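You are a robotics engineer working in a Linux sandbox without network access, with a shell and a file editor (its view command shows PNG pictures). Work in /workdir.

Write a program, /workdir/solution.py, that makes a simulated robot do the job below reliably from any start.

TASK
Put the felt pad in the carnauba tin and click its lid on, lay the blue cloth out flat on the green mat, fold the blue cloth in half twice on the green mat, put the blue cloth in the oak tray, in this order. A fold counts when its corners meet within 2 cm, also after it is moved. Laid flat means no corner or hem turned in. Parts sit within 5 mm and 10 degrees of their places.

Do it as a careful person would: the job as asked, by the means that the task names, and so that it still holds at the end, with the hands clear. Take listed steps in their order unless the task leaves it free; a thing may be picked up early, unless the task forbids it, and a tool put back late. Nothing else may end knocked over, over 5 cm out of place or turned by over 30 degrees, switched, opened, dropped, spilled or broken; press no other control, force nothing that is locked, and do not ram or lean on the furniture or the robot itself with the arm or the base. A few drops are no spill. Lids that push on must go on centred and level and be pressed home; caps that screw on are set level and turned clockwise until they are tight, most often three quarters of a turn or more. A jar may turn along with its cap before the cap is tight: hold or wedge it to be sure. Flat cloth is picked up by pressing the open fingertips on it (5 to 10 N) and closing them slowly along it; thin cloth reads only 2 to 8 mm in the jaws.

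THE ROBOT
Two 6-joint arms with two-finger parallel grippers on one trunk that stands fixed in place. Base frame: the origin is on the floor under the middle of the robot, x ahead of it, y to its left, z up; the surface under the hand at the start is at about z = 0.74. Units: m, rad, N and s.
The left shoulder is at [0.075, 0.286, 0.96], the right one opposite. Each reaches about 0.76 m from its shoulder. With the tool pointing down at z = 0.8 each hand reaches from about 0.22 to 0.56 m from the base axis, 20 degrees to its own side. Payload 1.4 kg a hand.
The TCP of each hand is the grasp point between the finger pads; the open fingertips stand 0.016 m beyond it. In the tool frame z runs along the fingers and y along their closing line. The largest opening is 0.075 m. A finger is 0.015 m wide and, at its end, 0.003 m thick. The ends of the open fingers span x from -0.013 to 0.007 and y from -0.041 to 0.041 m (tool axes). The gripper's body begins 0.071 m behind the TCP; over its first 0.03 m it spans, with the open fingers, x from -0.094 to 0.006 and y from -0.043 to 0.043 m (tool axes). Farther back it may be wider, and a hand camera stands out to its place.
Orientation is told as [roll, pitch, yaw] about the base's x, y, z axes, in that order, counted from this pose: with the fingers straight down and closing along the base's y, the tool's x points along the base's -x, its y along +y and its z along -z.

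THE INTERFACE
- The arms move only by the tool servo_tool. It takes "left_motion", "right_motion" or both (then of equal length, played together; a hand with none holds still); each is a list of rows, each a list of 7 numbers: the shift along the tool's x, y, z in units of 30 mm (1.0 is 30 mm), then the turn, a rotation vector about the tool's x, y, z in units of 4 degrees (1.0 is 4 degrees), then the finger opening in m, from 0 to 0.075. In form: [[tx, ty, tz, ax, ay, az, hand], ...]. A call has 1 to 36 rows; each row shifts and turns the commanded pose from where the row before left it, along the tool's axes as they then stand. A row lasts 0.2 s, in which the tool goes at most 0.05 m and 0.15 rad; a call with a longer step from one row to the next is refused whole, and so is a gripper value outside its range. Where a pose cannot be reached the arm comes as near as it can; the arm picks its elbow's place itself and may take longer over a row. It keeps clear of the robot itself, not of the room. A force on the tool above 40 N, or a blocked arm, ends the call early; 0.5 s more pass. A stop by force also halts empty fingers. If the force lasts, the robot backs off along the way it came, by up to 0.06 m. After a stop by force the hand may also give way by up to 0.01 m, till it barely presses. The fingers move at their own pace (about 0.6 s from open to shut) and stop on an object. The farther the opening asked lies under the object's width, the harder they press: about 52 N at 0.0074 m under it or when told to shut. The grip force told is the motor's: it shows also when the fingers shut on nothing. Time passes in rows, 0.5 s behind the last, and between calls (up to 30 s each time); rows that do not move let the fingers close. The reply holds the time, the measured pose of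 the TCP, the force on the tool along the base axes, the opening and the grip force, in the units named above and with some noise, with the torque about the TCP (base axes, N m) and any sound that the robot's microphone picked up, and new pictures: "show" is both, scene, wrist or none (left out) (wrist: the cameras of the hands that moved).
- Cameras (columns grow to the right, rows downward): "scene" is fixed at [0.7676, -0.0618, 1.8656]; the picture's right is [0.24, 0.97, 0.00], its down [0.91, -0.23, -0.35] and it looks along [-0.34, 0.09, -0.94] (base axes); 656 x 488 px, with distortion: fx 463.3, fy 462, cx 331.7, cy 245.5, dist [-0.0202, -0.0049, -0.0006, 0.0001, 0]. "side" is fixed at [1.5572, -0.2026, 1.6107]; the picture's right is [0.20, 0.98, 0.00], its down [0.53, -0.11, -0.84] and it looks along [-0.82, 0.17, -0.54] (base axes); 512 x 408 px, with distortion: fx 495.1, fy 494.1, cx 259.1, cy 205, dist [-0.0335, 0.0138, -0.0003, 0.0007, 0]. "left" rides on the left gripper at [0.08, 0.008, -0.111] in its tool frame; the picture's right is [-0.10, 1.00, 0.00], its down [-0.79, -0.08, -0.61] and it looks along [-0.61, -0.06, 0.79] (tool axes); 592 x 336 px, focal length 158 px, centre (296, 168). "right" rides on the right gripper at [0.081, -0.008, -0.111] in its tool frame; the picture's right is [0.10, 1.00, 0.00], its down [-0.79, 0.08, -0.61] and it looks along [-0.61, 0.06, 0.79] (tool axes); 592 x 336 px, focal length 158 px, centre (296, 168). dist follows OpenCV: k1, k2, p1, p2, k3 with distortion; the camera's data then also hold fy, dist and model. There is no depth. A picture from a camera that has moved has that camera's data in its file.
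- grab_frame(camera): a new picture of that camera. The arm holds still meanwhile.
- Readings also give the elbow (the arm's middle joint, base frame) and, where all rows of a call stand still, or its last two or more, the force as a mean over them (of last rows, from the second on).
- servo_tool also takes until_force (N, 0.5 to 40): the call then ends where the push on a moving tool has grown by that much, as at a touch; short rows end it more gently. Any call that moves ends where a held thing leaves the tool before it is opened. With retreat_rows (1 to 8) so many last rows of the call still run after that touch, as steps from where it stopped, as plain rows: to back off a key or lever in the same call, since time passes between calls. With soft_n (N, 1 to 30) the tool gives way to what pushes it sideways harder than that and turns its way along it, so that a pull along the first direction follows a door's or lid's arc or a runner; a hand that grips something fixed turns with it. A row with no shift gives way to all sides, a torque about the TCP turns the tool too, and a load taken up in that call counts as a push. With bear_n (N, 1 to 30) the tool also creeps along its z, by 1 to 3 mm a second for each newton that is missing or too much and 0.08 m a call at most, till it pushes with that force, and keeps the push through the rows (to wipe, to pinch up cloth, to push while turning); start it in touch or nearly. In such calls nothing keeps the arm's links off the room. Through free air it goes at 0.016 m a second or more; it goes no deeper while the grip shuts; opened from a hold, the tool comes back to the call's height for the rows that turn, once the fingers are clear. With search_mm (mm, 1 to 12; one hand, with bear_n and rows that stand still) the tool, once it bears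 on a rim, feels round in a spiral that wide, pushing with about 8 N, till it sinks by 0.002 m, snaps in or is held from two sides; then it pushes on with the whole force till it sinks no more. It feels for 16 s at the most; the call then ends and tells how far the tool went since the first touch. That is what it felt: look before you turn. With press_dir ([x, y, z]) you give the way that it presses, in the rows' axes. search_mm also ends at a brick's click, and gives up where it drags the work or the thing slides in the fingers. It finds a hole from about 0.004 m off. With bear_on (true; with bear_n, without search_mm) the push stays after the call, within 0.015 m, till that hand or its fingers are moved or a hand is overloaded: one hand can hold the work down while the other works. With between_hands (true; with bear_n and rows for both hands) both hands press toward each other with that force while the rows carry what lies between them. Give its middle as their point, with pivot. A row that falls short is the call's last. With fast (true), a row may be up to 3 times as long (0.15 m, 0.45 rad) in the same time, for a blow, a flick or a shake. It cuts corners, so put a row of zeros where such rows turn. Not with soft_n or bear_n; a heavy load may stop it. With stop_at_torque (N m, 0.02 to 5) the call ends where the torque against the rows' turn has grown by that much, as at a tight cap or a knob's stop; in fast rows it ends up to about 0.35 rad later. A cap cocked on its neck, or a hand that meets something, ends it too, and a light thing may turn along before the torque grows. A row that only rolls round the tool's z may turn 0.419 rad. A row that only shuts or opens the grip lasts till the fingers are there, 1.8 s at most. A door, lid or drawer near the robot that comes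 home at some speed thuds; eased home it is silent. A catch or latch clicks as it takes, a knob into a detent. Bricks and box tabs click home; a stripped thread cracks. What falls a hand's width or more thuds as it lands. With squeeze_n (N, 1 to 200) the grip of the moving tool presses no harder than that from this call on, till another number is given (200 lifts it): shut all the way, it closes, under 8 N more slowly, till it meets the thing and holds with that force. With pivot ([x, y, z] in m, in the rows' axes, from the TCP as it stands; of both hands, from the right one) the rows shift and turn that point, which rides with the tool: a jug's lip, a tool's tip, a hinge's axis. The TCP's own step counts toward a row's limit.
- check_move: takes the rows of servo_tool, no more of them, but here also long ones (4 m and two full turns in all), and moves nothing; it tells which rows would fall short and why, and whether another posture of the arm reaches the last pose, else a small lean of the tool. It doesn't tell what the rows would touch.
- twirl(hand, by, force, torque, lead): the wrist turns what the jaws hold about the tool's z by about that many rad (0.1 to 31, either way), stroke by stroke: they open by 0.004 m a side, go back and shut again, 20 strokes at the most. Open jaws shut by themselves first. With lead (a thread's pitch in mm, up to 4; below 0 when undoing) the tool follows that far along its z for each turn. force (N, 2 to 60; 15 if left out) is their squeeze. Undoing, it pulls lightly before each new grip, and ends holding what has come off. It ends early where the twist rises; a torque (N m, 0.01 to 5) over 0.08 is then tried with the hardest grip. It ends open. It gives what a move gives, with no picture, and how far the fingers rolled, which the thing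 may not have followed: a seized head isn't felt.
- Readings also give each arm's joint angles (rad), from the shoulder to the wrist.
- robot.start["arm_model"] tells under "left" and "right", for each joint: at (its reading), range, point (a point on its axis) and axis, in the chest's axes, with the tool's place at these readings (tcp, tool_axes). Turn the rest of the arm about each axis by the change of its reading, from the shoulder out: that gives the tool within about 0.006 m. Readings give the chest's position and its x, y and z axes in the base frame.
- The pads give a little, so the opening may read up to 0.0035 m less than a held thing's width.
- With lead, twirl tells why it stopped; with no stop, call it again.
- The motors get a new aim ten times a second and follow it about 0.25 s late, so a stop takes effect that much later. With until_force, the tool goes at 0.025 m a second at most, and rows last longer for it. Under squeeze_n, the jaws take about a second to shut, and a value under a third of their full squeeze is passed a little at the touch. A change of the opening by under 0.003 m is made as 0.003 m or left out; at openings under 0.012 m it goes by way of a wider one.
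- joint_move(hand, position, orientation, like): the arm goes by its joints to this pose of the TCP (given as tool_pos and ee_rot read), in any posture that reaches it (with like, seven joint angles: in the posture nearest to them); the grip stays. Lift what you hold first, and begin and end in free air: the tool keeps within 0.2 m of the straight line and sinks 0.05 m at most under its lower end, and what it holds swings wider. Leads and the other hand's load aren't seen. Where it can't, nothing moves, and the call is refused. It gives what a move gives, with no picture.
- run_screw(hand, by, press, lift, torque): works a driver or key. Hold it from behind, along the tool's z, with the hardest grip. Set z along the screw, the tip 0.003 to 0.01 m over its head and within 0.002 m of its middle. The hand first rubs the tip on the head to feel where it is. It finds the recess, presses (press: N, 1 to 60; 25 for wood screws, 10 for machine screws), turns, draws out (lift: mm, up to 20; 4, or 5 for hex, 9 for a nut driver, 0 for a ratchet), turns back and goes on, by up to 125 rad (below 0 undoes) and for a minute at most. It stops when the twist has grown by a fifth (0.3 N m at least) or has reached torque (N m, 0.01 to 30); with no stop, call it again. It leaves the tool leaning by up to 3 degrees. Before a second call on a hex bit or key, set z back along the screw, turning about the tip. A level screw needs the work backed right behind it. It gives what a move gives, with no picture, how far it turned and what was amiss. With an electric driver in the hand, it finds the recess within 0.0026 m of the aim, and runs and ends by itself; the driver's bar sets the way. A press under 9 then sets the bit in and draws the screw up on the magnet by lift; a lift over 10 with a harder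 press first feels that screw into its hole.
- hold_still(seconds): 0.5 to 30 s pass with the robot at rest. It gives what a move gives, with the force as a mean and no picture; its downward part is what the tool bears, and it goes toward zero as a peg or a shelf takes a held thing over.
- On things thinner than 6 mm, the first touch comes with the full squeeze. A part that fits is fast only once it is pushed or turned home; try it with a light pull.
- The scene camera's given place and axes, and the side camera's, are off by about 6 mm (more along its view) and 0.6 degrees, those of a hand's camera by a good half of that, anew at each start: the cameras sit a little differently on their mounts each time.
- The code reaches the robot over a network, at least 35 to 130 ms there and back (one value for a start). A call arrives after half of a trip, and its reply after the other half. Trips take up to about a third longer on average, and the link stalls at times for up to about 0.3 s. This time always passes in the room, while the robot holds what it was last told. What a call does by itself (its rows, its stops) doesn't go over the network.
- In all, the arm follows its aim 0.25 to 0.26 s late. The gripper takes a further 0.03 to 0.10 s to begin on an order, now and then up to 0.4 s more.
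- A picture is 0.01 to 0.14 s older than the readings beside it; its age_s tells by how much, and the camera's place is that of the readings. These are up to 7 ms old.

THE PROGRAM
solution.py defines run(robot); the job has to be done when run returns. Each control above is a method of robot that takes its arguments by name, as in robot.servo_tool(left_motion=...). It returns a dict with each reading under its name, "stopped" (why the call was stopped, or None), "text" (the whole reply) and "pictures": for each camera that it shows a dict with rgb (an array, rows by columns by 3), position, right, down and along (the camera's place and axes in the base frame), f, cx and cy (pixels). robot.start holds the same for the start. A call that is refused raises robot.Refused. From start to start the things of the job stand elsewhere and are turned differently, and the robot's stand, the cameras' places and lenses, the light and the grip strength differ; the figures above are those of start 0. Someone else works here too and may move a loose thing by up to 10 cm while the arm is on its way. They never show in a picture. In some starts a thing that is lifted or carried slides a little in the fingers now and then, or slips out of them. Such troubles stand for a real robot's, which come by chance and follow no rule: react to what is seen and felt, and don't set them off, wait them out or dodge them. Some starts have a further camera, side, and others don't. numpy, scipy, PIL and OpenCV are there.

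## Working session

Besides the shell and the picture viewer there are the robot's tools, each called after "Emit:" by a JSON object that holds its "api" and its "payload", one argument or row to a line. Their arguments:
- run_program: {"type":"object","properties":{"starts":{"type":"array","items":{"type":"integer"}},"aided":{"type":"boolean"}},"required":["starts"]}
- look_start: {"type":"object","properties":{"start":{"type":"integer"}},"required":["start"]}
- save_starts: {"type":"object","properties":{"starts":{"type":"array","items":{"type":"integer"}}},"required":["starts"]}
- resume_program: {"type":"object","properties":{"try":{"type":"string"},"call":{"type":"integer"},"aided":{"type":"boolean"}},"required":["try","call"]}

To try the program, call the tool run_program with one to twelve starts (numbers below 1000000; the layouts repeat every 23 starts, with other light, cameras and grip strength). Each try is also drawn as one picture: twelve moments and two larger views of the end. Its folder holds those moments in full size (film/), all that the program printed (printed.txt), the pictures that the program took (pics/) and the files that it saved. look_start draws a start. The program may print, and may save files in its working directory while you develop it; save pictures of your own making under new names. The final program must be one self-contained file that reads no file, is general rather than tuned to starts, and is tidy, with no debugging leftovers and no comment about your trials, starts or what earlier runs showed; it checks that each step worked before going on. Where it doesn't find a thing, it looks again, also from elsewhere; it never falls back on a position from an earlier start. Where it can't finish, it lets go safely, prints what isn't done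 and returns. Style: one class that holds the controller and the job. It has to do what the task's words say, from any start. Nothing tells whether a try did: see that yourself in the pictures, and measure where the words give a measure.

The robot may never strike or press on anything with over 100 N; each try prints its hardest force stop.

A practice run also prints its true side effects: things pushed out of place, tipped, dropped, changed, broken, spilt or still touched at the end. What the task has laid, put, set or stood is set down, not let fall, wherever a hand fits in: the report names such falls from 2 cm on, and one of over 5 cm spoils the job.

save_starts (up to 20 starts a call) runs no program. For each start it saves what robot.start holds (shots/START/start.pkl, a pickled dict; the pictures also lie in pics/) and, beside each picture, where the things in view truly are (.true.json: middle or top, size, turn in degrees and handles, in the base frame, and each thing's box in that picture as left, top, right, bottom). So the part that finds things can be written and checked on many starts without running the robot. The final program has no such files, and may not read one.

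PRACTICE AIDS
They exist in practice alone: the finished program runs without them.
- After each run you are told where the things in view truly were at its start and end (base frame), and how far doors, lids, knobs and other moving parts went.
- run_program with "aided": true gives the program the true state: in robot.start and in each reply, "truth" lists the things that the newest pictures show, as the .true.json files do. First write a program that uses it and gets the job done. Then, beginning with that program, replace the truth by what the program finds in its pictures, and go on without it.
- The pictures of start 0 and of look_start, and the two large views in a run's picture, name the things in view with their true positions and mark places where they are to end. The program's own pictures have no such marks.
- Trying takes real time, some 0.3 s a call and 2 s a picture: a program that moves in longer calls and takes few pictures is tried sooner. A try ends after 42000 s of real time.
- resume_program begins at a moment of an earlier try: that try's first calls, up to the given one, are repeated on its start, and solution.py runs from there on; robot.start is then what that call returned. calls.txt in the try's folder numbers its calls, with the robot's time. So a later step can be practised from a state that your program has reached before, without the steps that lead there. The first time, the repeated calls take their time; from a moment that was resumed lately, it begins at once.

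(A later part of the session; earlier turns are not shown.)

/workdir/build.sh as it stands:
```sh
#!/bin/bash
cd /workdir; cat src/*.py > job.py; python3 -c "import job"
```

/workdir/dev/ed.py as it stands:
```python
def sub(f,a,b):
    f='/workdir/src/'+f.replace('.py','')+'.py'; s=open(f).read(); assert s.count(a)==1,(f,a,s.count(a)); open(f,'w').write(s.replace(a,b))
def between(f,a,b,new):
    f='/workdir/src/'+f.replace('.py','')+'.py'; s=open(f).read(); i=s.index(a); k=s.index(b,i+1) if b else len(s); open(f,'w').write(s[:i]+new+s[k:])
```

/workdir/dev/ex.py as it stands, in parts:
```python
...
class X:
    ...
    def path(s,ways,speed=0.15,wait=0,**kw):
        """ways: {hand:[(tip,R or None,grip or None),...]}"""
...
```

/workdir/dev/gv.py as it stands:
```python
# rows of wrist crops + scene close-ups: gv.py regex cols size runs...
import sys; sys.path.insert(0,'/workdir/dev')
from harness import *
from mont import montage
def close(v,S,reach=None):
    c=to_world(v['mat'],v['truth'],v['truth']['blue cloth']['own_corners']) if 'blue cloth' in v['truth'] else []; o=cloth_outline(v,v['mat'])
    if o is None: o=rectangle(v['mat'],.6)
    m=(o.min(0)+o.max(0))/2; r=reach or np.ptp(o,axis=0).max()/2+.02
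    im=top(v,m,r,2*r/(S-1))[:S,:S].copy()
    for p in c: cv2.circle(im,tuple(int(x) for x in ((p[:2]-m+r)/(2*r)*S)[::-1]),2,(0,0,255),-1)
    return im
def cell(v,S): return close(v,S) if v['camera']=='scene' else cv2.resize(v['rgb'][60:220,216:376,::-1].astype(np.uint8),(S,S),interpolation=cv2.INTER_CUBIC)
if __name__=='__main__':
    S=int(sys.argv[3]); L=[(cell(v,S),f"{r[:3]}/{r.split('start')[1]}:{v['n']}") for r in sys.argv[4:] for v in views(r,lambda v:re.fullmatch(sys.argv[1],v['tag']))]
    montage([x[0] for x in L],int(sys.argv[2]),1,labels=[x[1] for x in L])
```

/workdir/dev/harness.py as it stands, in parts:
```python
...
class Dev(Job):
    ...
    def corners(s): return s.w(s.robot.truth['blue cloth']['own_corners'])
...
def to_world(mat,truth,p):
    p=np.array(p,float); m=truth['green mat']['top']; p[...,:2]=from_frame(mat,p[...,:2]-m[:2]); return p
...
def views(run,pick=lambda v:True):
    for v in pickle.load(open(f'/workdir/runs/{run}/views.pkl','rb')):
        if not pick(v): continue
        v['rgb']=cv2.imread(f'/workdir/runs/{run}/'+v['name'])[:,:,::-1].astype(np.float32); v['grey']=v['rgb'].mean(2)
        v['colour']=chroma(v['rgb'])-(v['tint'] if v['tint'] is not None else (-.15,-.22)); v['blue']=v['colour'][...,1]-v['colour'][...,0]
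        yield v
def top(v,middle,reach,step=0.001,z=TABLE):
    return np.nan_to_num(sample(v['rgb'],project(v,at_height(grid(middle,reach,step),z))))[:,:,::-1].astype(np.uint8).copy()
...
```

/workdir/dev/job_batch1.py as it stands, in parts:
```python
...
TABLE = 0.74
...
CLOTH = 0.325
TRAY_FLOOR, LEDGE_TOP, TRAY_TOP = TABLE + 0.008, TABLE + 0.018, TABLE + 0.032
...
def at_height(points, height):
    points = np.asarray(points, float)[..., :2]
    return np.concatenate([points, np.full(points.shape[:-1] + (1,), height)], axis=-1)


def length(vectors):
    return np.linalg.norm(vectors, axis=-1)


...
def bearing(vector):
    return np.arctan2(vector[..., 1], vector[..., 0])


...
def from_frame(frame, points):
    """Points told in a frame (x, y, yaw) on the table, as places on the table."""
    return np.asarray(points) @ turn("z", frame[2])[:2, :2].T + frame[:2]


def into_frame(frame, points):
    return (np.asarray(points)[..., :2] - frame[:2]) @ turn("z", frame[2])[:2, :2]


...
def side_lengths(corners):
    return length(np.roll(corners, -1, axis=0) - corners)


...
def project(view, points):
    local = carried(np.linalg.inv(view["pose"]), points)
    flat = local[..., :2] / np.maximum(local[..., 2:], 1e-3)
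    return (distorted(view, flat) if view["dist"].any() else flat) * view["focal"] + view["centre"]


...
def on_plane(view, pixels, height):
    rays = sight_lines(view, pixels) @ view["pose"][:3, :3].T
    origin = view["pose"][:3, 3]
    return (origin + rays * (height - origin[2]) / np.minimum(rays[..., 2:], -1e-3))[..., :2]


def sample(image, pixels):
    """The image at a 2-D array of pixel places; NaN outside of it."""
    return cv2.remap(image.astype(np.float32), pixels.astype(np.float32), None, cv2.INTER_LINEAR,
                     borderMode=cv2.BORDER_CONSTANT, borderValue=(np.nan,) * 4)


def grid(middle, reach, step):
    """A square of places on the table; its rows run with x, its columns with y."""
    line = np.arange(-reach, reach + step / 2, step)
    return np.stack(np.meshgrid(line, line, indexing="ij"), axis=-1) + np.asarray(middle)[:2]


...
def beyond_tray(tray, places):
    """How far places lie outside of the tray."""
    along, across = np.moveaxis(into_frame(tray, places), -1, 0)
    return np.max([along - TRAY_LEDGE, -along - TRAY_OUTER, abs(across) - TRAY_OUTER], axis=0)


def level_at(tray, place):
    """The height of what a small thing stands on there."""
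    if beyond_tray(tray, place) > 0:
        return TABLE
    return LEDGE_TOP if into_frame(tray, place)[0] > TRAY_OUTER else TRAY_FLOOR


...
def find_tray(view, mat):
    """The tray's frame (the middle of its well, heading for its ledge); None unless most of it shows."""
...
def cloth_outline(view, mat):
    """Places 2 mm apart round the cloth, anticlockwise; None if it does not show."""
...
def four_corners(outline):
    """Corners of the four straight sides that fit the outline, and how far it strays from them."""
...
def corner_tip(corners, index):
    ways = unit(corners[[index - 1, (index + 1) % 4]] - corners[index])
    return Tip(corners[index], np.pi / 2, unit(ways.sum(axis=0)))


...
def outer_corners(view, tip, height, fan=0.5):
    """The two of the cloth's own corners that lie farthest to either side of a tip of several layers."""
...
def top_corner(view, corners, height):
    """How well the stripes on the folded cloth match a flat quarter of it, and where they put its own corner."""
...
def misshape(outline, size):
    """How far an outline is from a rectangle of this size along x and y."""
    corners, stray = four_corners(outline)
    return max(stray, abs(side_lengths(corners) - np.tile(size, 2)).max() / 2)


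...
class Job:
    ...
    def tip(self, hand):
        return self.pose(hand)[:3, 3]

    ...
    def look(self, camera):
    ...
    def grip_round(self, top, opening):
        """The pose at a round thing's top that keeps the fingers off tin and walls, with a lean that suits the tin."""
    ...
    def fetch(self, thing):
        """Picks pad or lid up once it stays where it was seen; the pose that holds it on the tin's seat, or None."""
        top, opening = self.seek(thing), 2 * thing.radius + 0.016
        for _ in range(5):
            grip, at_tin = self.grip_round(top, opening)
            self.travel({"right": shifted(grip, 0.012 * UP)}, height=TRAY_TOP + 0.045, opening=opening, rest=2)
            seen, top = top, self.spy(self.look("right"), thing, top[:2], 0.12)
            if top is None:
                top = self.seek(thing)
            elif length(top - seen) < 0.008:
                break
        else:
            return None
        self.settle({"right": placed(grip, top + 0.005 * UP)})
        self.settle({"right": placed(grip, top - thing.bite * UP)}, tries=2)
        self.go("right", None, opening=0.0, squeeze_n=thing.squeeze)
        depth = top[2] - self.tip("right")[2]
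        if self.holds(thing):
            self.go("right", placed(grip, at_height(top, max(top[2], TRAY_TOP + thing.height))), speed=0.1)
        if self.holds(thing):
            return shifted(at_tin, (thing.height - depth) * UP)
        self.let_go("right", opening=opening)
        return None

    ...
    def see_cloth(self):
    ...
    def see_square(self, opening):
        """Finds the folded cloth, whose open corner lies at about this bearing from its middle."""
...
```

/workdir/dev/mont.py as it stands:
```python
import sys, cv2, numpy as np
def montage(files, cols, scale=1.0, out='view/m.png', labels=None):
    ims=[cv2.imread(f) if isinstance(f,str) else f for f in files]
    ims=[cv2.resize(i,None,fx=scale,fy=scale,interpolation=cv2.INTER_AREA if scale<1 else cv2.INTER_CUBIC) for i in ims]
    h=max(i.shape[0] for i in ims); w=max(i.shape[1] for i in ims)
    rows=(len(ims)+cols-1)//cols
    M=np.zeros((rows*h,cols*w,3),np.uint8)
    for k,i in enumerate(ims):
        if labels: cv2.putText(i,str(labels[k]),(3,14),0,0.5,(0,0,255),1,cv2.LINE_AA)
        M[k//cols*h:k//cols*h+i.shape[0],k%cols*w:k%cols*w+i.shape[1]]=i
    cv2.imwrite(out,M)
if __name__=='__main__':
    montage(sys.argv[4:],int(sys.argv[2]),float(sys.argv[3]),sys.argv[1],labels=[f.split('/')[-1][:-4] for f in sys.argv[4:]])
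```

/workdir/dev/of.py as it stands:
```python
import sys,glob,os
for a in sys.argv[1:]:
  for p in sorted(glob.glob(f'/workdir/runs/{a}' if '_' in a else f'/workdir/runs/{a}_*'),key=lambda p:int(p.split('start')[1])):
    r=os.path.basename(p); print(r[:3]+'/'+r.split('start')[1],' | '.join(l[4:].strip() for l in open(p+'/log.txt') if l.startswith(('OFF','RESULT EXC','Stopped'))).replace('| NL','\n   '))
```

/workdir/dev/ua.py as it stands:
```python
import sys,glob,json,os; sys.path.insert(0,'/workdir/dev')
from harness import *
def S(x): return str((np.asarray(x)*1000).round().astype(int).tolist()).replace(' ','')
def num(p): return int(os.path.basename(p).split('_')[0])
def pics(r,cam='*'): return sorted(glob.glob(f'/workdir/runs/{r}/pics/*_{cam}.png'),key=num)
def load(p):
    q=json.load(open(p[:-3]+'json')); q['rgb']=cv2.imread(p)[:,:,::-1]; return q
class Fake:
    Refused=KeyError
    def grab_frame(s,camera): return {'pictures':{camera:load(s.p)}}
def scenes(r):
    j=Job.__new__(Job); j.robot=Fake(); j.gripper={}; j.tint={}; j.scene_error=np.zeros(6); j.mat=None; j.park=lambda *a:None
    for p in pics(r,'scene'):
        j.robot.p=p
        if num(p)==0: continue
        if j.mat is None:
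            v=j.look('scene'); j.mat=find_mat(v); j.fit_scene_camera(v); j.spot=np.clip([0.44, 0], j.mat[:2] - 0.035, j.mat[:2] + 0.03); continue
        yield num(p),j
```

View /workdir/view/m.png

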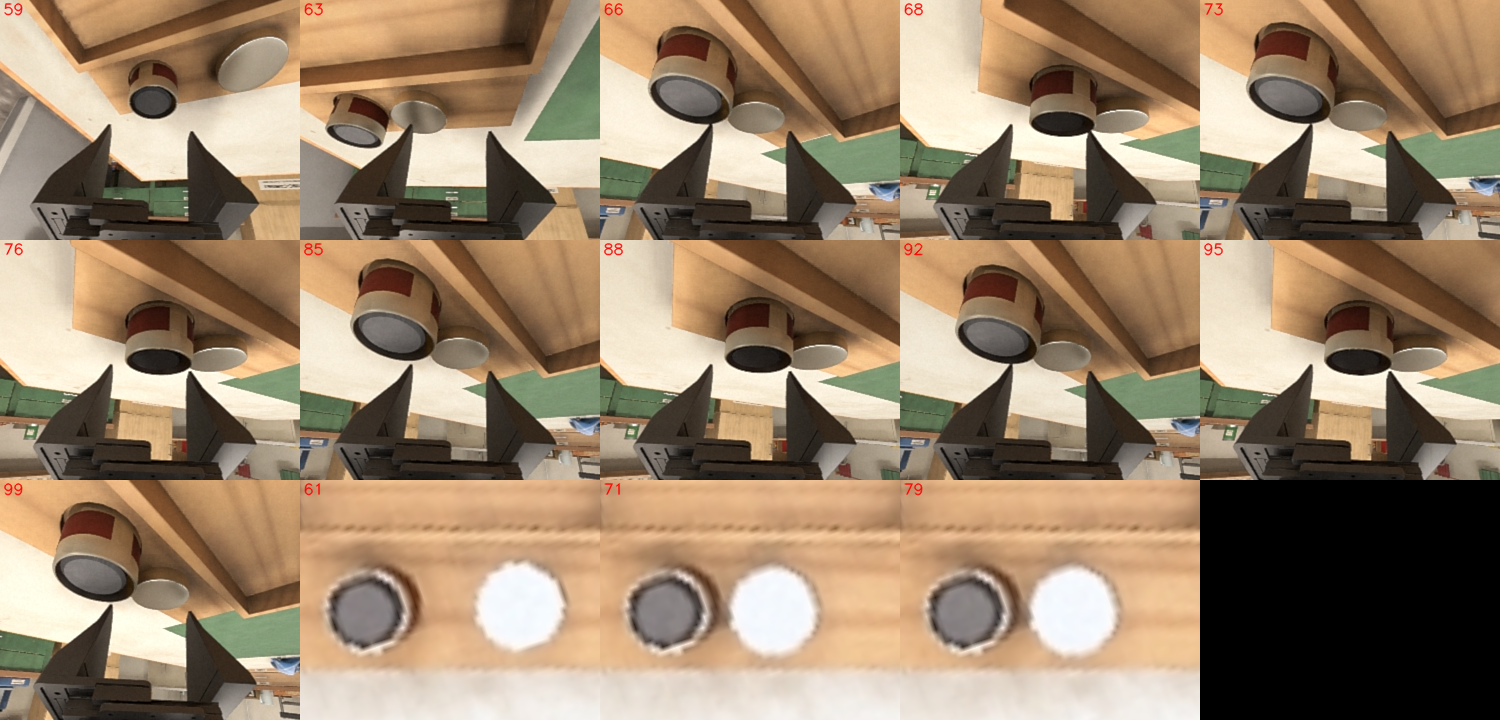

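```bash
cd /workdir/dev && cat > e.py <<'EOF'
from ed import *
sub('60_tray','''        for _ in range(5):
            grip, at_tin = self.grip_round(top, opening)''','''        for reach in (0.02, 0.02, 0.02, 0.06, 0.02):
            grip, at_tin = self.grip_round(top, opening)''')
sub('60_tray','thing, top[:2], 0.12)','thing, top[:2], reach)')
EOF
python e.py; cd ..; ./build.sh; cat > dev/u1.py <<'EOF'
import sys; sys.path.insert(0,'/workdir/dev')
from ua import *
from mont import montage
L=[];N=[]
for r in sorted(glob.glob(f'/workdir/runs/{sys.argv[1]}_*')):
    r=os.path.basename(r); print(); print(r[-3:],end=' '); last=None; seq=[]
    for n,j in scenes(r):
        if not hasattr(j,'tray'): j.tray=find_tray(j.look('scene'),j.mat)
        try: o=j.see_cloth()
        except RuntimeError: continue
        if misshape(o,(CLOTH/2,CLOTH/2))>.03 or n<100: last=None; continue
        t=find_tray(j.scene,j.mat); j.tray=j.tray if t is None else t
        c=four_corners(o)[0]; intray=beyond_tray(j.tray,c.mean(0))<0
        op=np.pi/4 if last is None else last+.3
        j.see_square(op); q=j.square; first=last is None; last=bearing(-q.tip.inward)
        if first or intray:
            s='%s%d a%s n%.0f s%s'%('T' if intray else 'M',n,S(q.apart),100*q.neat,S(side_lengths(q.corners)[[3,0]].max()-CLOTH/2))
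            if intray and seq and seq[-1][0]=='T': continue
            seq.append(s); print(s,end=' | '); L.append(top(j.scene,q.corners.mean(0),.125,.25/169)[:170,:170]); N.append(r[-2:]+' '+s[0]+s[s.index(' '):])
montage(L,9,1,labels=N)
EOF
python dev/u1.py 217
```

```text
300 M570 a20 n84 s6 | T591 a14 n79 s-2 | 
301 M576 a18 n88 s8 | T598 a21 n84 s9 | M898 a13 n84 s3 | T920 a20 n89 s4 | 
302 M479 a16 n90 s4 | T506 a22 n89 s9 | M1211 a23 n85 s12 | M1527 a13 n90 s4 | T1554 a10 n83 s-7 | 
303 M392 a35 n50 s13 | M711 a15 n70 s-3 | T732 a23 n84 s9 | M1076 a13 n92 s8 | T1098 a20 n89 s5 | 
304 M445 a17 n93 s10 | T472 a15 n85 s-2 | M714 a8 n76 s-2 | T741 a7 n87 s-5 | 
305 M350 a18 n91 s0 | T371 a14 n91 s-1 | 
306 
307 M415 a21 n94 s1 | M842 a18 n89 s0 | T869 a9 n80 s-4 | 
308 M284 a21 n91 s1 | M556 a15 n91 s7 | T578 a20 n86 s-1 | M852 a18 n91 s28 | M1364 a9 n90 s6 | T1385 a16 n83 s-3 | 
309 M318 a18 n93 s3 | T340 a10 n91 s2 | 
310 M420 a27 n88 s6 | M733 a24 n82 s6 | M1221 a14 n89 s3 | T1251 a15 n95 s9 | 
311 M820 a26 n90 s8 | M1237 a7 n63 s5 | M1476 a45 n45 s0 | 
```

View /workdir/view/m.png

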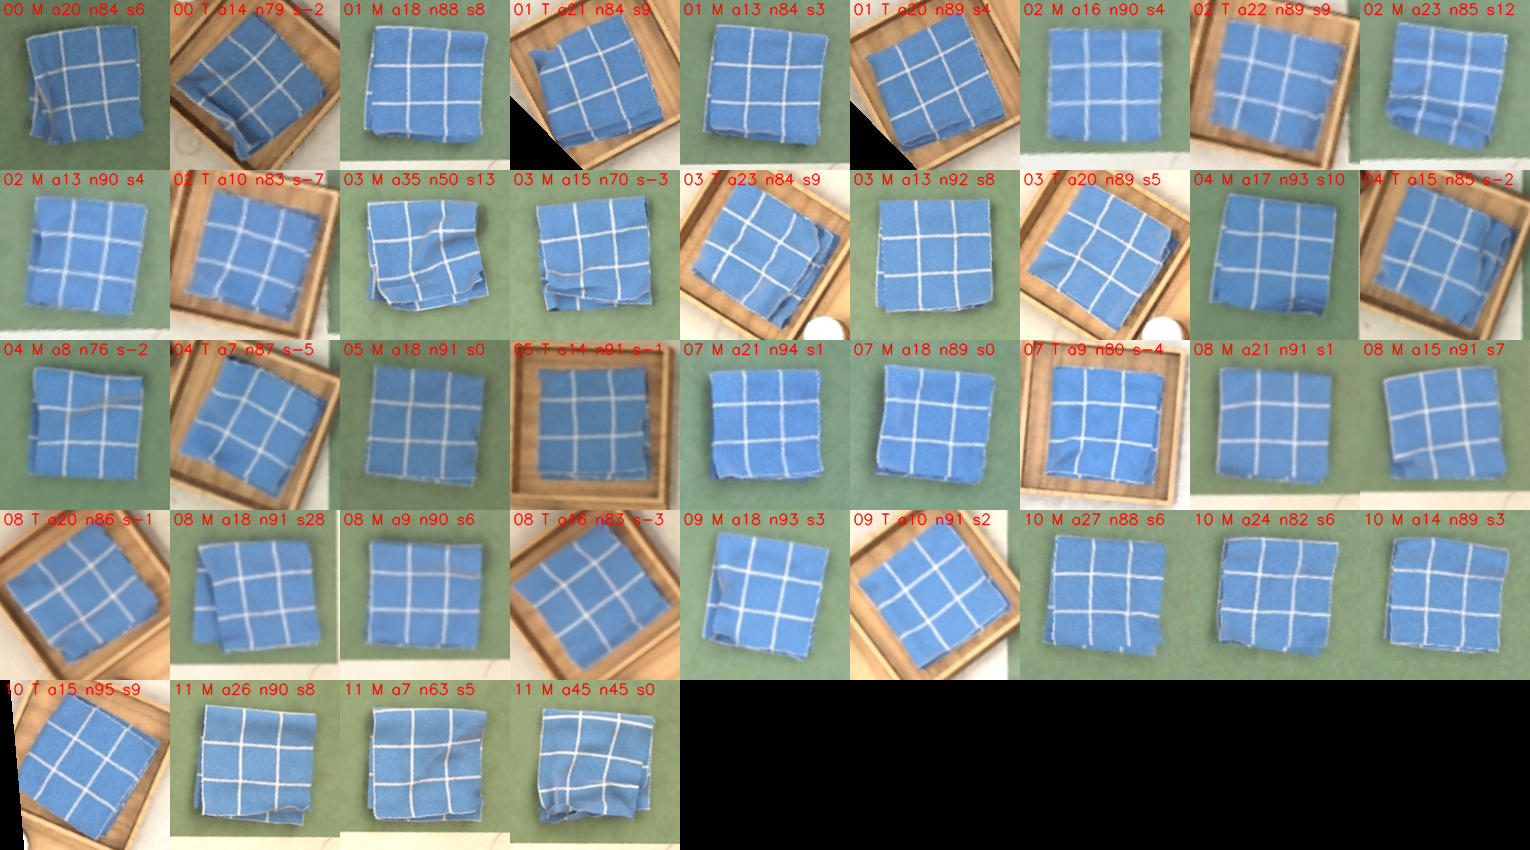

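```bash
cd /workdir && python dev/of.py 201 204 216 | sed 's/ | /\n/g' | grep -E '^(20[14]/|216/|s \[|#[0-9]+ saw|e \[)' | sed -E 's/^(2[0-9]+\/[0-9]+).*/\n\1/; s/^#[0-9]+ saw/ a/' | tr '\n' ' ' | sed -E 's/ (2[0-9]+\/[0-9]+) /\n\1 /g; s/ s \[\[/\n   s[[/g'
```

```text
201/2
   s[[-50,-39,0],[10,-3,18]] e [[-5,4]] t0.2  a 26 n92 s[-2,-3] =64/64 [[-44,-46,0],[10,-20,5],[7,-21,13]] 
201/4
   s[[-10,-3,9],[-1,0,1]] e [[3,-3]] t0.2  a 21 n81 s[2,-15] =26/26 [[-5,2,1],[19,-7,7],[12,6,9]] 
201/5
   s[[2,2,9],[-13,2,1]] e [[1,0]] t0.2  a 10 n88 s[-9,-7] =8/20 [[2,1,5],[2,-2,20],[3,-7,19]]  a 14 n92 s[-5,-5] =9/22 [[1,0,7],[-3,-3,20],[-2,-9,20]] 
201/7
   s[[5,3,3],[2,-1,2]] e [[1,2]] t0.2  a 11 n93 s[10,-2] =17/19 [[5,3,1],[15,8,9],[9,11,10]]  a 10 n90 s[0,6] =7/12 [[2,0,1],[4,-2,11],[-2,2,11]] 
201/9
   s[[-1,3,15],[4,2,6]] e [[-1,1]] t0.1  a 15 n90 s[-3,3] =11/15 [[-4,5,3],[8,3,13],[0,8,11]]  a 14 n94 s[-3,4] =8/11 [[-3,0,3],[4,-2,10],[-3,0,11]] 
201/12
   s[[-9,1,13],[-1,0,5]] e [[1,1]] t0.1  a 26 n93 s[10,-2] =24/25 [[-4,0,5],[15,-15,0],[14,-13,8]] 
201/15
   s[[9,8,2],[3,-10,19]] e [[5,-1]] t0.2  a 24 n91 s[-4,0] =20/20 [[8,8,3],[19,-6,4],[13,-8,13]] 
201/17
   s[[-2,1,1],[2,-4,13]] e [[3,-1]] t0.1  a 11 n85 s[-5,0] =17/18 [[-4,1,2],[13,-2,0],[5,-2,10]]  a 19 n89 s[8,1] =17/18 [[-3,-1,1],[10,-13,-3],[-1,-11,4]] 
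201/18
   s[[2,3,2],[0,2,3]] e [[-1,0]] t0.1  a 24 n75 s[-7,-5] =24/24 [[-1,6,1],[15,-9,1],[-4,7,4]]
   s[[-10,-3,18],[-8,8,4]] e [[-2,2]] t0.1  a 13 n83 s[1,-2] =20/20 [[-4,0,8],[3,-1,11],[-12,-14,7]]  a 11 n84 s[7,-4] =24/24 [[-2,-2,0],[0,-8,1],[-15,-19,-5]] 
201/20
   s[[3,0,5],[5,0,1]] e [[1,-1]] t0.3  a 8 n84 s[-6,6] =18/19 [[3,-1,4],[17,-6,3],[10,-10,11]]  a 19 n89 s[3,6] =19/19 [[2,-2,3],[18,-8,1],[14,-7,5]] 
201/21
   s[[-5,0,2],[1,-4,2]] e [[0,5]] t0.2  a 10 n82 s[-3,-3] =14/14 [[-4,0,2],[9,-4,1],[4,-5,7]]  a 15 n91 s[-5,3] =13/13 [[-5,0,1],[5,-8,4],[-4,-6,6]] 
201/22
   s[[1,0,6],[6,-1,14]] e [[0,-3]] t0.3  a 10 n94 s[-12,-4] =9/18 [[1,0,4],[7,-6,4],[1,-1,18]]  a 16 n82 s[-5,-1] =13/20 [[1,-3,4],[3,-12,5],[-7,-9,16]] 
204/230 
204/231 
204/233
   s[[0,2,1],[12,-7,21]] e [[-2,0]] t0.2  a 22 n90 s[-5,3] =17/20 [[0,2,1],[-10,8,1],[-12,12,10]]
   s[[-7,-4,11],[1,-5,2]] 
204/235
   s[[6,2,3],[10,1,0]] e [[4,-6]] t0.2  a 18 n86 s[-5,5] =11/12 [[6,2,3],[1,2,10],[-4,7,7]]  a 18 n85 s[-4,-4] =12/13 [[4,-1,2],[-3,0,9],[-8,4,7]] 
204/236
   s[[1,1,7],[0,1,2]] e [[5,0]] t0.1  a 16 n93 s[4,1] =12/13 [[1,2,3],[12,1,5],[2,7,10]]  a 11 n89 s[3,-1] =10/14 [[0,-2,5],[3,-9,6],[-8,-7,10]] 
204/238
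   s[[1,0,1],[3,6,5]] e [[0,5]] t0.1  a 19 n59 s[6,-19] =33/33 [[-3,3,0],[3,22,1],[-14,30,6]] 
204/240
   s[[-4,-2,3],[-3,0,7]] e [[-1,7]] t0.2  a 47 n90 s[22,7] =40/40 [[-4,-3,3],[28,-28,0],[14,-24,18]]
   s[[0,-1,7],[6,-14,10]] e [[1,2]] t0.2  a 12 n88 s[-5,3] =16/17 [[-1,-1,3],[13,-10,0],[9,-6,7]]  a 17 n91 s[2,8] =20/20 [[1,0,2],[17,-10,0],[10,-4,6]] 
204/241
   s[[-1,0,4],[18,-10,19]] e [[-2,5]] t0.1  a 9 n87 s[-3,-2] =9/17 [[0,0,2],[-3,-8,6],[-2,-8,15]]  a 17 n82 s[-4,-6] =18/23 [[-4,-2,2],[-8,-16,8],[-6,-17,14]] 
204/243
   s[[-5,4,1],[6,-13,19]] e [[-1,1]] t0.2  a 22 n92 s[-5,5] =18/18 [[-4,3,1],[1,-2,4],[-13,10,3]] 
204/244
   s[[-6,2,0],[1,-4,10]] e [[0,2]] t0.2  a 5 n63 s[-3,-11] =15/16 [[-6,2,0],[9,1,-1],[-5,6,5]]
   s[[1,5,7],[2,1,4]] e [[-1,1]] t0.2  a 5 n91 s[-3,-1] =9/10 [[3,4,6],[1,9,3],[-2,9,5]]  a 15 n77 s[-10,-3] =10/11 [[1,2,4],[-4,3,4],[-10,4,5]] 
204/246
   s[[-1,0,2],[0,5,1]] e [[-1,5]] t0.4  a 8 n88 s[4,-4] =13/13 [[-1,0,2],[10,7,5],[9,5,8]]  a 3 n28 s[-6,-9] =16/19 [[-1,-1,2],[5,-16,9],[-1,-12,14]] 
204/249 
216/231
   s[[1,-7,10],[4,-1,2]] e [[8,2]] t0.2  a 18 n92 s[7,0] =17/18 [[6,0,3],[13,-2,8],[-1,7,14]]  a 17 n91 s[-4,4] =11/13 [[1,0,2],[7,-3,6],[-4,1,12]] 
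```

```bash
cd /workdir && cat dev/t4.py; python - <<'EOF'
import sys; sys.path.insert(0,'dev')
from ua import *
from mont import montage
L=[];N=[]
for r in sorted(glob.glob('runs/20[14]_*')):
    r=os.path.basename(r)
    V=[v for v in views(r,lambda v:v['camera']=='left' and v['tag']=='see_corner')]
    for v in V[-1:]:
        T=to_world(v['mat'],v['truth'],v['truth']['blue cloth']['own_corners']); T=T[np.argsort(-T[:,0])][:2]; m=T[:,:2].mean(0)-.015
        im=top(v,m,.06,.12/249,TABLE+.005)[:250,:250].copy()
        for p in T:
            q=on_plane(v,project(v,p),TABLE+.005); cv2.circle(im,tuple(int(x) for x in ((q-m+.06)/.12*250)[::-1]),1,(0,0,255),-1)
        L.append(im); N.append(r[-3:])
montage(L[:18],6,1,labels=N[:18])
EOF
```

```text
import sys,glob; sys.path.insert(0,'/workdir/dev')
from gv import *
R=[]
for p in sorted(sum((glob.glob(f'/workdir/runs/{a}_*') for a in sys.argv[1:]),[])):
  r=os.path.basename(p)
  for v in views(r,lambda v:v['tag']=='f2'):
    t=to_world(v['mat'],v['truth'],v['truth']['blue cloth']['own_corners']); o=cloth_outline(v,v['mat'])
    if misshape(o,(CLOTH/2,CLOTH/2))>.03: continue
    c=four_corners(o)[0]; c=np.roll(c,-length(c-t.mean(0)[:2]).argmin(),axis=0); lv=level_at(v['tray'],c.mean(0))
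    d=length(t[:,None,:2]-t[:,:2]).max()
    e=outer_corners(v,corner_tip(c,0),lv+.004); neat,top_=top_corner(v,c,lv+.008)
    R.append((r[1:3]+'/'+r.split('start')[1]+'mT'[int(lv>TABLE)],1000*d,1000*length(e[0]-e[1]),1000*length(e-top_).max(),100*neat,1000*(side_lengths(c)[[3,0]].max()-CLOTH/2)))
pickle.dump(R,open('/workdir/dev/R.pkl','wb'))
for r in sorted(R,key=lambda r:r[1]): print('%s %.0f: e%.0f t%.0f n%.0f s%.0f'%r,end=' | ')
```

View /workdir/view/m.png

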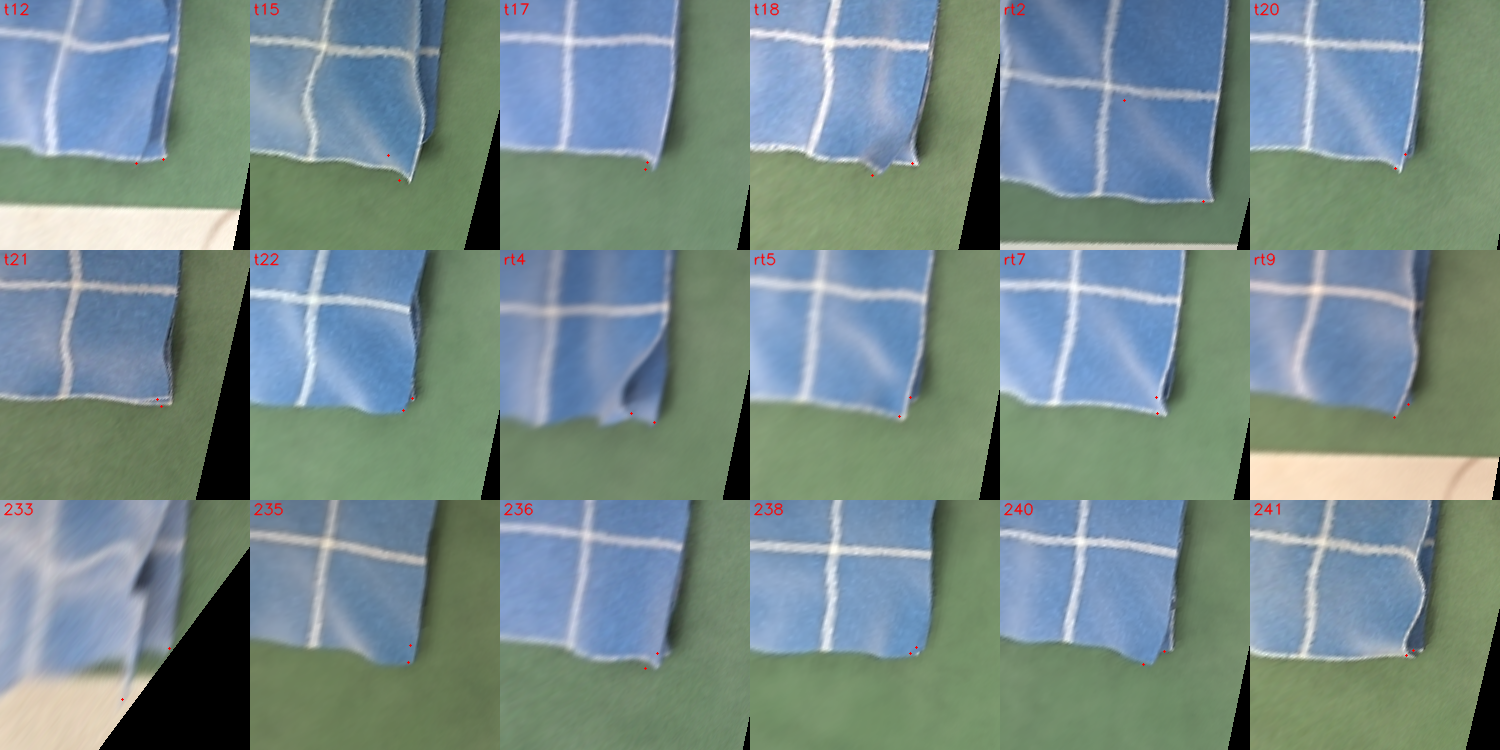

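```bash
cd /workdir && ls runs | cut -c1-3 | uniq -c | awk '$1>5{printf "%s ",$2}'; cat > dev/t9.py <<'EOF'
import sys,glob; sys.path.insert(0,'/workdir/dev')
from gv import *
R=[]
for p in sorted(sum((glob.glob(f'/workdir/runs/{a}_*') for a in sys.argv[1:]),[])):
  r=os.path.basename(p)
  if not os.path.exists(p+'/views.pkl'): continue
  for v in views(r,lambda v:v['tag']=='f2' and v['camera']=='scene'):
    t=to_world(v['mat'],v['truth'],v['truth']['blue cloth']['own_corners']); o=cloth_outline(v,v['mat'])
    if o is None or misshape(o,(CLOTH/2,CLOTH/2))>.03: continue
    c=four_corners(o)[0]; c=np.roll(c,-length(c-t.mean(0)[:2]).argmin(),axis=0); lv=level_at(v['tray'],c.mean(0))
    R.append(dict(name=r[:3]+'/'+r.split('start')[1]+'mT'[int(lv>TABLE)],run=r,n=v['n'],t=t,c=c,lv=lv,o=o,v={k:(v[k].astype(np.float16) if k in('rgb','blue') else v[k]) for k in ('rgb','blue','pose','focal','centre','dist','blind')}))
import ua
FIN={300:[[0.527,-0.376,0.751],[0.528,-0.376,0.749],[0.514,-0.378,0.766],[0.521,-0.381,0.764]],301:[[0.452,-0.428,0.755],[0.447,-0.43,0.754],[0.448,-0.43,0.761],[0.431,-0.433,0.762]],302:[[0.389,-0.404,0.754],[0.387,-0.405,0.751],[0.392,-0.41,0.764],[0.394,-0.407,0.755]],303:[[0.465,-0.195,0.771],[0.478,-0.191,0.749],[0.481,-0.193,0.756],[0.48,-0.201,0.764]],304:[[0.464,-0.351,0.751],[0.467,-0.355,0.756],[0.468,-0.361,0.766],[0.463,-0.351,0.749]],305:[[0.5,-0.221,0.754],[0.499,-0.215,0.751],[0.5,-0.214,0.749],[0.485,-0.218,0.761]],307:[[0.415,-0.301,0.751],[0.414,-0.3,0.749],[0.412,-0.311,0.762],[0.415,-0.303,0.753]],308:[[0.357,-0.329,0.755],[0.35,-0.336,0.757],[0.349,-0.338,0.758],[0.357,-0.326,0.749]],309:[[0.436,-0.257,0.762],[0.431,-0.251,0.749],[0.432,-0.252,0.751],[0.442,-0.253,0.752]],310:[[0.424,-0.126,0.762],[0.433,-0.128,0.763],[0.415,-0.12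,0.759],[0.412,-0.119,0.749]]}
for s,t in FIN.items():
    r=f'217_start{s}'; t=np.array(t)
    for n,j in ua.scenes(r): pass
    o=j.see_cloth(); v=j.scene; c=four_corners(o)[0]; c=np.roll(c,-length(c-t.mean(0)[:2]).argmin(),axis=0)
    R.append(dict(name=f'217/{s}T',run=r,n=n,t=t,c=c,lv=TRAY_FLOOR,o=o,v={k:(v[k].astype(np.float16) if k in('rgb','blue') else v[k]) for k in ('rgb','blue','pose','focal','centre','dist','blind')}))
pickle.dump(R,open('/workdir/dev/R.pkl','wb')); print(len(R))
EOF
python dev/t9.py '18[5-9]' '19?' '20[0-4]' 216
```

```text
005 012 013 014 017 034 064 065 066 068 069 098 157 167 174 182 185 189 190 196 198 201 204 217 205
```

```bash
cd /workdir && cat > dev/t10.py <<'EOF'
import sys; sys.path.insert(0,'/workdir/dev')
from ua import *
R=pickle.load(open('/workdir/dev/R.pkl','rb')); D=[]; last=None
for r in R:
    v={k:(x.astype(np.float32) if k in('rgb','blue') else x) for k,x in r['v'].items()}; c,t,lv=r['c'],r['t'],r['lv']
    dup=last is not None and last['run']==r['run'] and last['lv']==lv and r['n']-last['n']<25; last=r
    e=outer_corners(v,corner_tip(c,0),lv+.004); neat,tp=top_corner(v,c,lv+.008); yaw=bearing(c[0]-c[2])-np.pi/4
    D.append(dict(name=r['name'],dup=dup,d=length(t[:,None,:2]-t[:,:2]).max(),neat=neat,e=into_frame(np.r_[tp,yaw],e),t=np.c_[into_frame(np.r_[tp,yaw],t),t[:,2]-lv],c=into_frame(np.r_[tp,yaw],c),s=side_lengths(c)[[3,0]]-CLOTH/2,tray=lv>TABLE,n=r['n']))
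pickle.dump(D,open('/workdir/dev/D.pkl','wb'))
for tr in (0,1):
    print('\ntray' if tr else 'mat')
    for d in sorted(D,key=lambda d:d['d']):
        a=max(length(d['e'][0]-d['e'][1])-.003,*length(d['e']))
        if d['tray']==tr and not d['dup'] and d['neat']>.6 and a<.028: print('%s:%s'%(S(d['d']),S(a))+('s' if d['s'].max()>.0105 else '')+('n' if d['neat']<.66 else ''),end=' ')
EOF
python dev/t10.py
```

```text
mat
6:9 8:10 9:9 9:10 9:5 10:22 11:11 11:18 11:15 11:13 11:15 12:16 12:11 13:8 13:12 14:14 14:12 14:10 14:9 14:8 15:20 15:17 15:5n 15:12 16:12 17:11 17:14 17:18 17:22 17:18 17:11 18:22 18:8 19:18 20:24 20:13 21:5s 21:16 22:26 24:24 24:26 24:26 25:24 26:21 26:28 27:28 27:17 31:14 32:7 36:20 58:17s 64:26 
tray
7:10 7:4 8:14 9:14 9:10 10:9 10:15 10:9 10:11 10:15 11:8 11:17 11:5 11:11 11:10 12:18 12:16 13:15 13:16 14:14 14:17s 14:16 15:12 15:9 16:14 16:18 16:17s 16:11 16:14 17:17s 17:19 18:17 18:18 18:19 19:19 20:17 22:19 22:15 22:24 23:14 23:22 23:22 24:11 24:22 28:26 29:14 31:22n 32:14 35:24s 
```

```bash
cd /workdir && cat > dev/t11.py <<'EOF'
import sys; sys.path.insert(0,'/workdir/dev')
from ua import *
from mont import montage
R=pickle.load(open('/workdir/dev/R.pkl','rb')); D=pickle.load(open('/workdir/dev/D.pkl','rb')); L=[];N=[]
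for r,d in zip(R,D):
    a=max(length(d['e'][0]-d['e'][1])-.003,*length(d['e']))
    if d['dup'] or d['d']<.0205 or a>.0205 or d['neat']<.66 or d['s'].max()>.0105: continue
    v={k:(x.astype(np.float32) if k in('rgb','blue') else x) for k,x in r['v'].items()}; c=r['c']; fr=np.r_[c.mean(0)*.8+.2*c[0],bearing(c[0]-c[2])-np.pi/4]
    im=np.nan_to_num(sample(v['rgb'],project(v,at_height(from_frame(fr,grid([0,0],.1,.2/249)),r['lv']+.006))))[:250,:250,::-1].astype(np.uint8).copy()
    if '217' not in r['name']:
      for p in r['t']: cv2.circle(im,tuple(int(x) for x in ((into_frame(fr,p)+.1)/.2*250)[::-1]),2,(0,0,255),-1)
    L.append(im); N.append(r['name']+' '+S(d['d'])); print(r['name'],S(d['t']),'e',S(d['e']))
montage(L,6,1,labels=N)
EOF
python dev/t11.py
```

```text
185/5T [[9,10,6],[14,4,1],[5,3,6],[17,-11,10]] e [[13,-5],[1,8]]
190/18m [[-2,3,1],[-9,3,10],[10,-6,9],[0,4,14]] e [[12,-7],[-3,6]]
196/10m [[-19,7,8],[-15,7,4],[-21,-2,21],[6,-3,15]] e [[8,-4],[-9,7]]
196/10m [[15,-9,7],[0,-1,6],[-5,0,2],[-18,5,8]] e [[15,-10],[-4,3]]
198/11m [[-5,-29,1],[-4,-15,3],[6,2,5],[-21,-8,22]] e [[7,-1],[3,3]]
198/11T [[11,11,1],[14,1,5],[16,5,14],[-12,-10,21]] e [[14,1],[7,9]]
198/8m [[9,-7,1],[10,-28,7],[7,-5,5],[-4,0,19]] e [[8,-6],[-6,3]]
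198/8T [[15,6,1],[18,-16,7],[13,0,4],[-4,2,17]] e [[14,1],[10,3]]
201/18T [[10,11,13],[7,9,13],[10,3,14],[-5,-8,8]] e [[10,2],[5,10]]
217/301T [[5,6,7],[-1,6,6],[0,5,13],[-17,9,14]] e [[19,-5],[11,2]]
217/310T [[12,16,14],[15,7,15],[13,27,11],[12,30,1]] e [[7,11],[5,13]]
```

View /workdir/view/m.png

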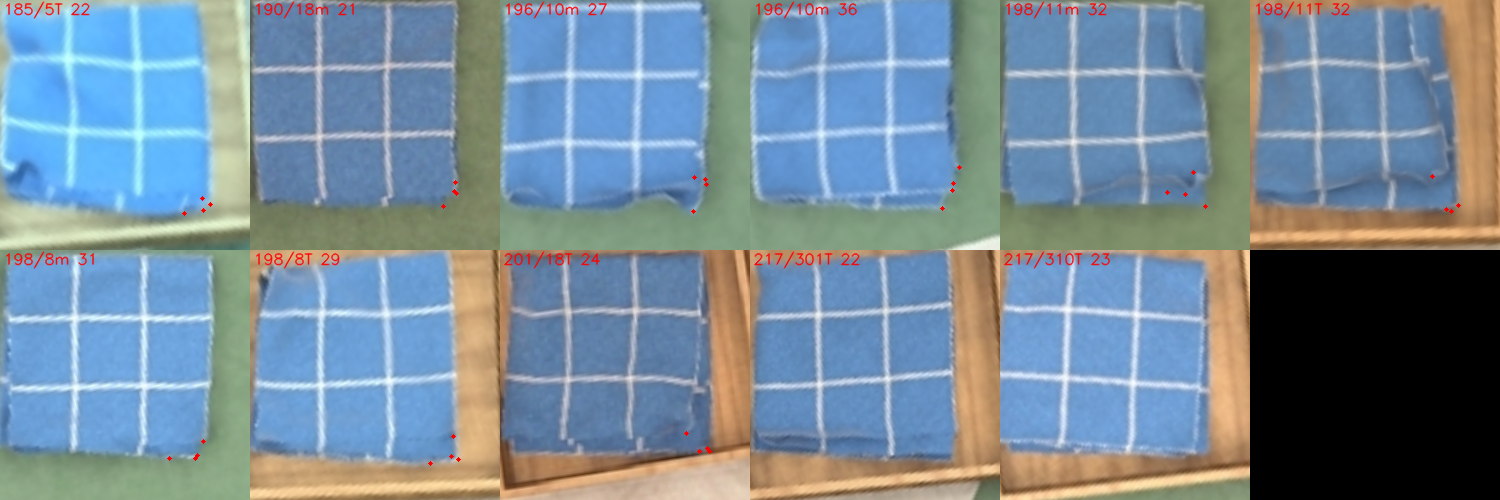

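```bash
cd /workdir && python - <<'EOF'
import sys; sys.path.insert(0,'dev')
from ua import *
D=pickle.load(open('/workdir/dev/D.pkl','rb'))
for tr in (0,1):
    print('\ntray' if tr else 'mat')
    for d in sorted(D,key=lambda d:d['d']):
        a=max(length(d['e'][0]-d['e'][1])-.003,*length(d['e']))
        if d['tray']==tr and not d['dup'] and d['neat']>.6 and a<.025: print('%s:%s,%s'%(S(d['d']),S(a),S(d['c'][0])),end=' ')
print()
for tr in (0,1):
    T=np.array([d['t'][d['t'][:,2].argmax()][:2]-d['t'][:,:2].max(0)+d['e'].max(0) for d in D if d['tray']==tr and not d['dup'] and d['neat']>.7 and d['d']<.03]); print(S(np.median(T,0)),S(T.std(0)))
    T=np.array([d['t'][d['t'][:,2].argmax()][:2]-d['t'][:,:2].max(0)+d['c'][0] for d in D if d['tray']==tr and not d['dup'] and d['neat']>.7 and d['d']<.03]); print(S(np.median(T,0)),S(T.std(0)))
EOF
```

```text
mat
6:9,[8,3] 8:10,[5,-1] 9:9,[6,6] 9:10,[9,4] 9:5,[6,2] 10:22,[11,2] 11:11,[9,8] 11:18,[13,2] 11:15,[9,4] 11:13,[8,11] 11:15,[15,1] 12:16,[9,6] 12:11,[2,5] 13:8,[7,4] 13:12,[6,3] 14:14,[8,7] 14:12,[11,5] 14:10,[11,7] 14:9,[1,1] 14:8,[2,5] 15:20,[14,2] 15:17,[16,2] 15:5,[3,4] 15:12,[10,0] 16:12,[10,4] 17:11,[4,2] 17:14,[11,3] 17:18,[16,5] 17:22,[18,2] 17:18,[15,1] 17:11,[8,2] 18:22,[20,3] 18:8,[7,4] 19:18,[12,11] 20:24,[6,12] 20:13,[4,12] 21:5,[5,2] 21:16,[11,4] 24:24,[14,-1] 25:24,[-6,13] 26:21,[6,-1] 27:17,[1,5] 31:14,[7,1] 32:7,[5,2] 36:20,[16,2] 58:17,[24,0] 
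tray
7:10,[5,-2] 7:4,[-1,1] 8:14,[7,-1] 9:14,[-5,0] 9:10,[6,-1] 10:9,[7,5] 10:15,[4,15] 10:9,[4,4] 10:11,[9,7] 10:15,[7,3] 11:8,[3,2] 11:17,[11,-4] 11:5,[3,0] 11:11,[8,1] 11:10,[5,10] 12:18,[10,-3] 12:16,[10,4] 13:15,[9,4] 13:16,[12,11] 14:14,[11,-6] 14:17,[14,11] 14:16,[15,-1] 15:12,[7,5] 15:9,[9,7] 16:14,[14,0] 16:18,[9,3] 16:17,[11,14] 16:11,[4,-2] 16:14,[10,4] 17:17,[20,15] 17:19,[5,13] 18:17,[-1,14] 18:18,[16,1] 18:19,[17,11] 19:19,[7,4] 20:17,[10,6] 22:19,[17,4] 22:15,[16,8] 22:24,[20,-2] 23:14,[8,14] 23:22,[18,1] 23:22,[20,1] 24:11,[11,9] 24:22,[21,2] 29:14,[14,4] 31:22,[21,5] 32:14,[11,11] 35:24,[22,0] 
[3,2] [8,6]
[2,0] [8,6]
[1,-1] [6,4]
[-1,-2] [7,4]
```

```bash
cd /workdir && cat > dev/t12.py <<'EOF'
import sys; sys.path.insert(0,'/workdir/dev')
from ua import *
R=pickle.load(open('/workdir/dev/R.pkl','rb')); D=pickle.load(open('/workdir/dev/D.pkl','rb')); O=[]
for r,d in zip(R,D):
    a=max(length(d['e'][0]-d['e'][1])-.003,*length(d['e']))
    if d['dup'] or d['tray'] or a>.0255 or d['neat']<.6: continue
    V=pickle.load(open(f"/workdir/runs/{r['run']}/views.pkl",'rb')); ns=[v['n'] for v in V if v['camera']=='scene' and v['n']<r['n']]
    if not ns: continue
    b=next(views(r['run'],lambda v:v['n']==ns[-1])); o=cloth_outline(b,b['mat']); c=four_corners(o)[0]
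    if misshape(o,(CLOTH,CLOTH/2))>.02: continue
    tb=to_world(b['mat'],b['truth'],b['truth']['blue cloth']['own_corners']); far=np.argsort(-tb[:,0])[:2]; near=np.argsort(tb[:,0])[:2]
    v={k:(x.astype(np.float32) if k in('rgb','blue') else x) for k,x in r['v'].items()}
    e0=outer_corners(b,corner_tip(c,2),TABLE+.004); e1=outer_corners(v,corner_tip(r['c'],0),TABLE+.004)
    W=[w for w in views(r['run'],lambda v:ns[-1]<v['n']<r['n'] and v['camera']=='left' and v['tag']=='see_corner')]
    bl=[length(np.subtract(*outer_corners(w,corner_tip(c,i),TABLE+.004,.6))) for w,i in ((W[0],3),(W[-1],2))] if W else [0,0]
    O.append((d['d'],'%s a%s o%s mv%s n%s/%s f%s/%s'%(S(d['d']),S(a),S(length(e0[:,None]-e1).max()),S((r['t'][far]-tb[far])[:,:2].mean(0)),S(length(np.subtract(*tb[near,:2]))),S(bl[0]),S(length(np.subtract(*tb[far,:2]))),S(bl[1]))))
print(*[x[1] for x in sorted(O)],sep=' | ')
EOF
python dev/t12.py
```

```text
6 a9 o13 mv[-1,-4] n9/47 f4/20 | 8 a10 o23 mv[4,-9] n13/42 f3/16 | 9 a9 o13 mv[-8,-1] n21/56 f1/7 | 9 a10 o23 mv[10,-3] n6/16 f1/13 | 9 a5 o13 mv[-3,-3] n2/34 f5/15 | 10 a22 o23 mv[-2,-4] n9/15 f2/29 | 11 a11 o54 mv[-31,-39] n5/41 f5/37 | 11 a18 o35 mv[-15,-13] n10/63 f6/12 | 11 a15 o17 mv[0,-3] n4/30 f4/8 | 11 a13 o36 mv[-28,-18] n15/64 f2/16 | 11 a15 o17 mv[0,-5] n4/44 f3/11 | 12 a16 o14 mv[-6,-3] n1/67 f1/10 | 12 a11 o45 mv[-36,-31] n5/46 f8/23 | 13 a8 o10 mv[-5,-4] n5/68 f1/27 | 13 a12 o17 mv[-4,-2] n7/67 f1/14 | 14 a14 o23 mv[3,-3] n4/43 f5/11 | 14 a12 o22 mv[-15,-1] n4/37 f4/8 | 14 a10 o19 mv[-5,-2] n4/9 f5/4 | 14 a9 o15 mv[-5,-6] n2/41 f4/17 | 14 a8 o28 mv[-29,2] n0/42 f1/15 | 15 a20 o19 mv[-12,2] n3/65 f2/18 | 15 a17 o43 mv[20,-5] n7/10 f5/18 | 15 a5 o18 mv[-15,3] n4/37 f6/11 | 15 a12 o25 mv[-18,1] n4/36 f4/6 | 16 a12 o28 mv[1,-7] n15/50 f1/15 | 17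 a11 o19 mv[0,0] n2/20 f6/10 | 17 a14 o22 mv[-6,-5] n1/44 f4/6 | 17 a18 o25 mv[-8,-2] n1/46 f0/9 | 17 a22 o32 mv[-10,3] n14/76 f2/18 | 17 a18 o27 mv[-1,5] n4/4 f7/46 | 17 a11 o12 mv[-14,5] n4/4 f2/12 | 18 a22 o27 mv[-4,-5] n14/46 f6/10 | 18 a8 o20 mv[-8,-4] n5/49 f3/15 | 19 a18 o41 mv[-24,-22] n13/29 f21/9 | 20 a24 o25 mv[-5,0] n10/1 f12/26 | 20 a13 o6 mv[-3,-1] n11/35 f10/18 | 21 a5 o24 mv[-9,4] n4/9 f5/15 | 21 a16 o20 mv[-11,-1] n2/14 f4/8 | 24 a24 o24 mv[-8,-2] n2/8 f4/5 | 25 a24 o27 mv[-20,-4] n4/40 f4/8 | 26 a21 o17 mv[-3,7] n1/5 f10/8 | 27 a17 o23 mv[-11,-1] n5/73 f6/20 | 31 a14 o25 mv[-4,-4] n3/12 f19/6 | 32 a7 o23 mv[-15,3] n12/28 f13/6 | 36 a20 o42 mv[9,-9] n5/35 f11/19 | 58 a17 o15 mv[-26,4] n4/58 f0/11
```

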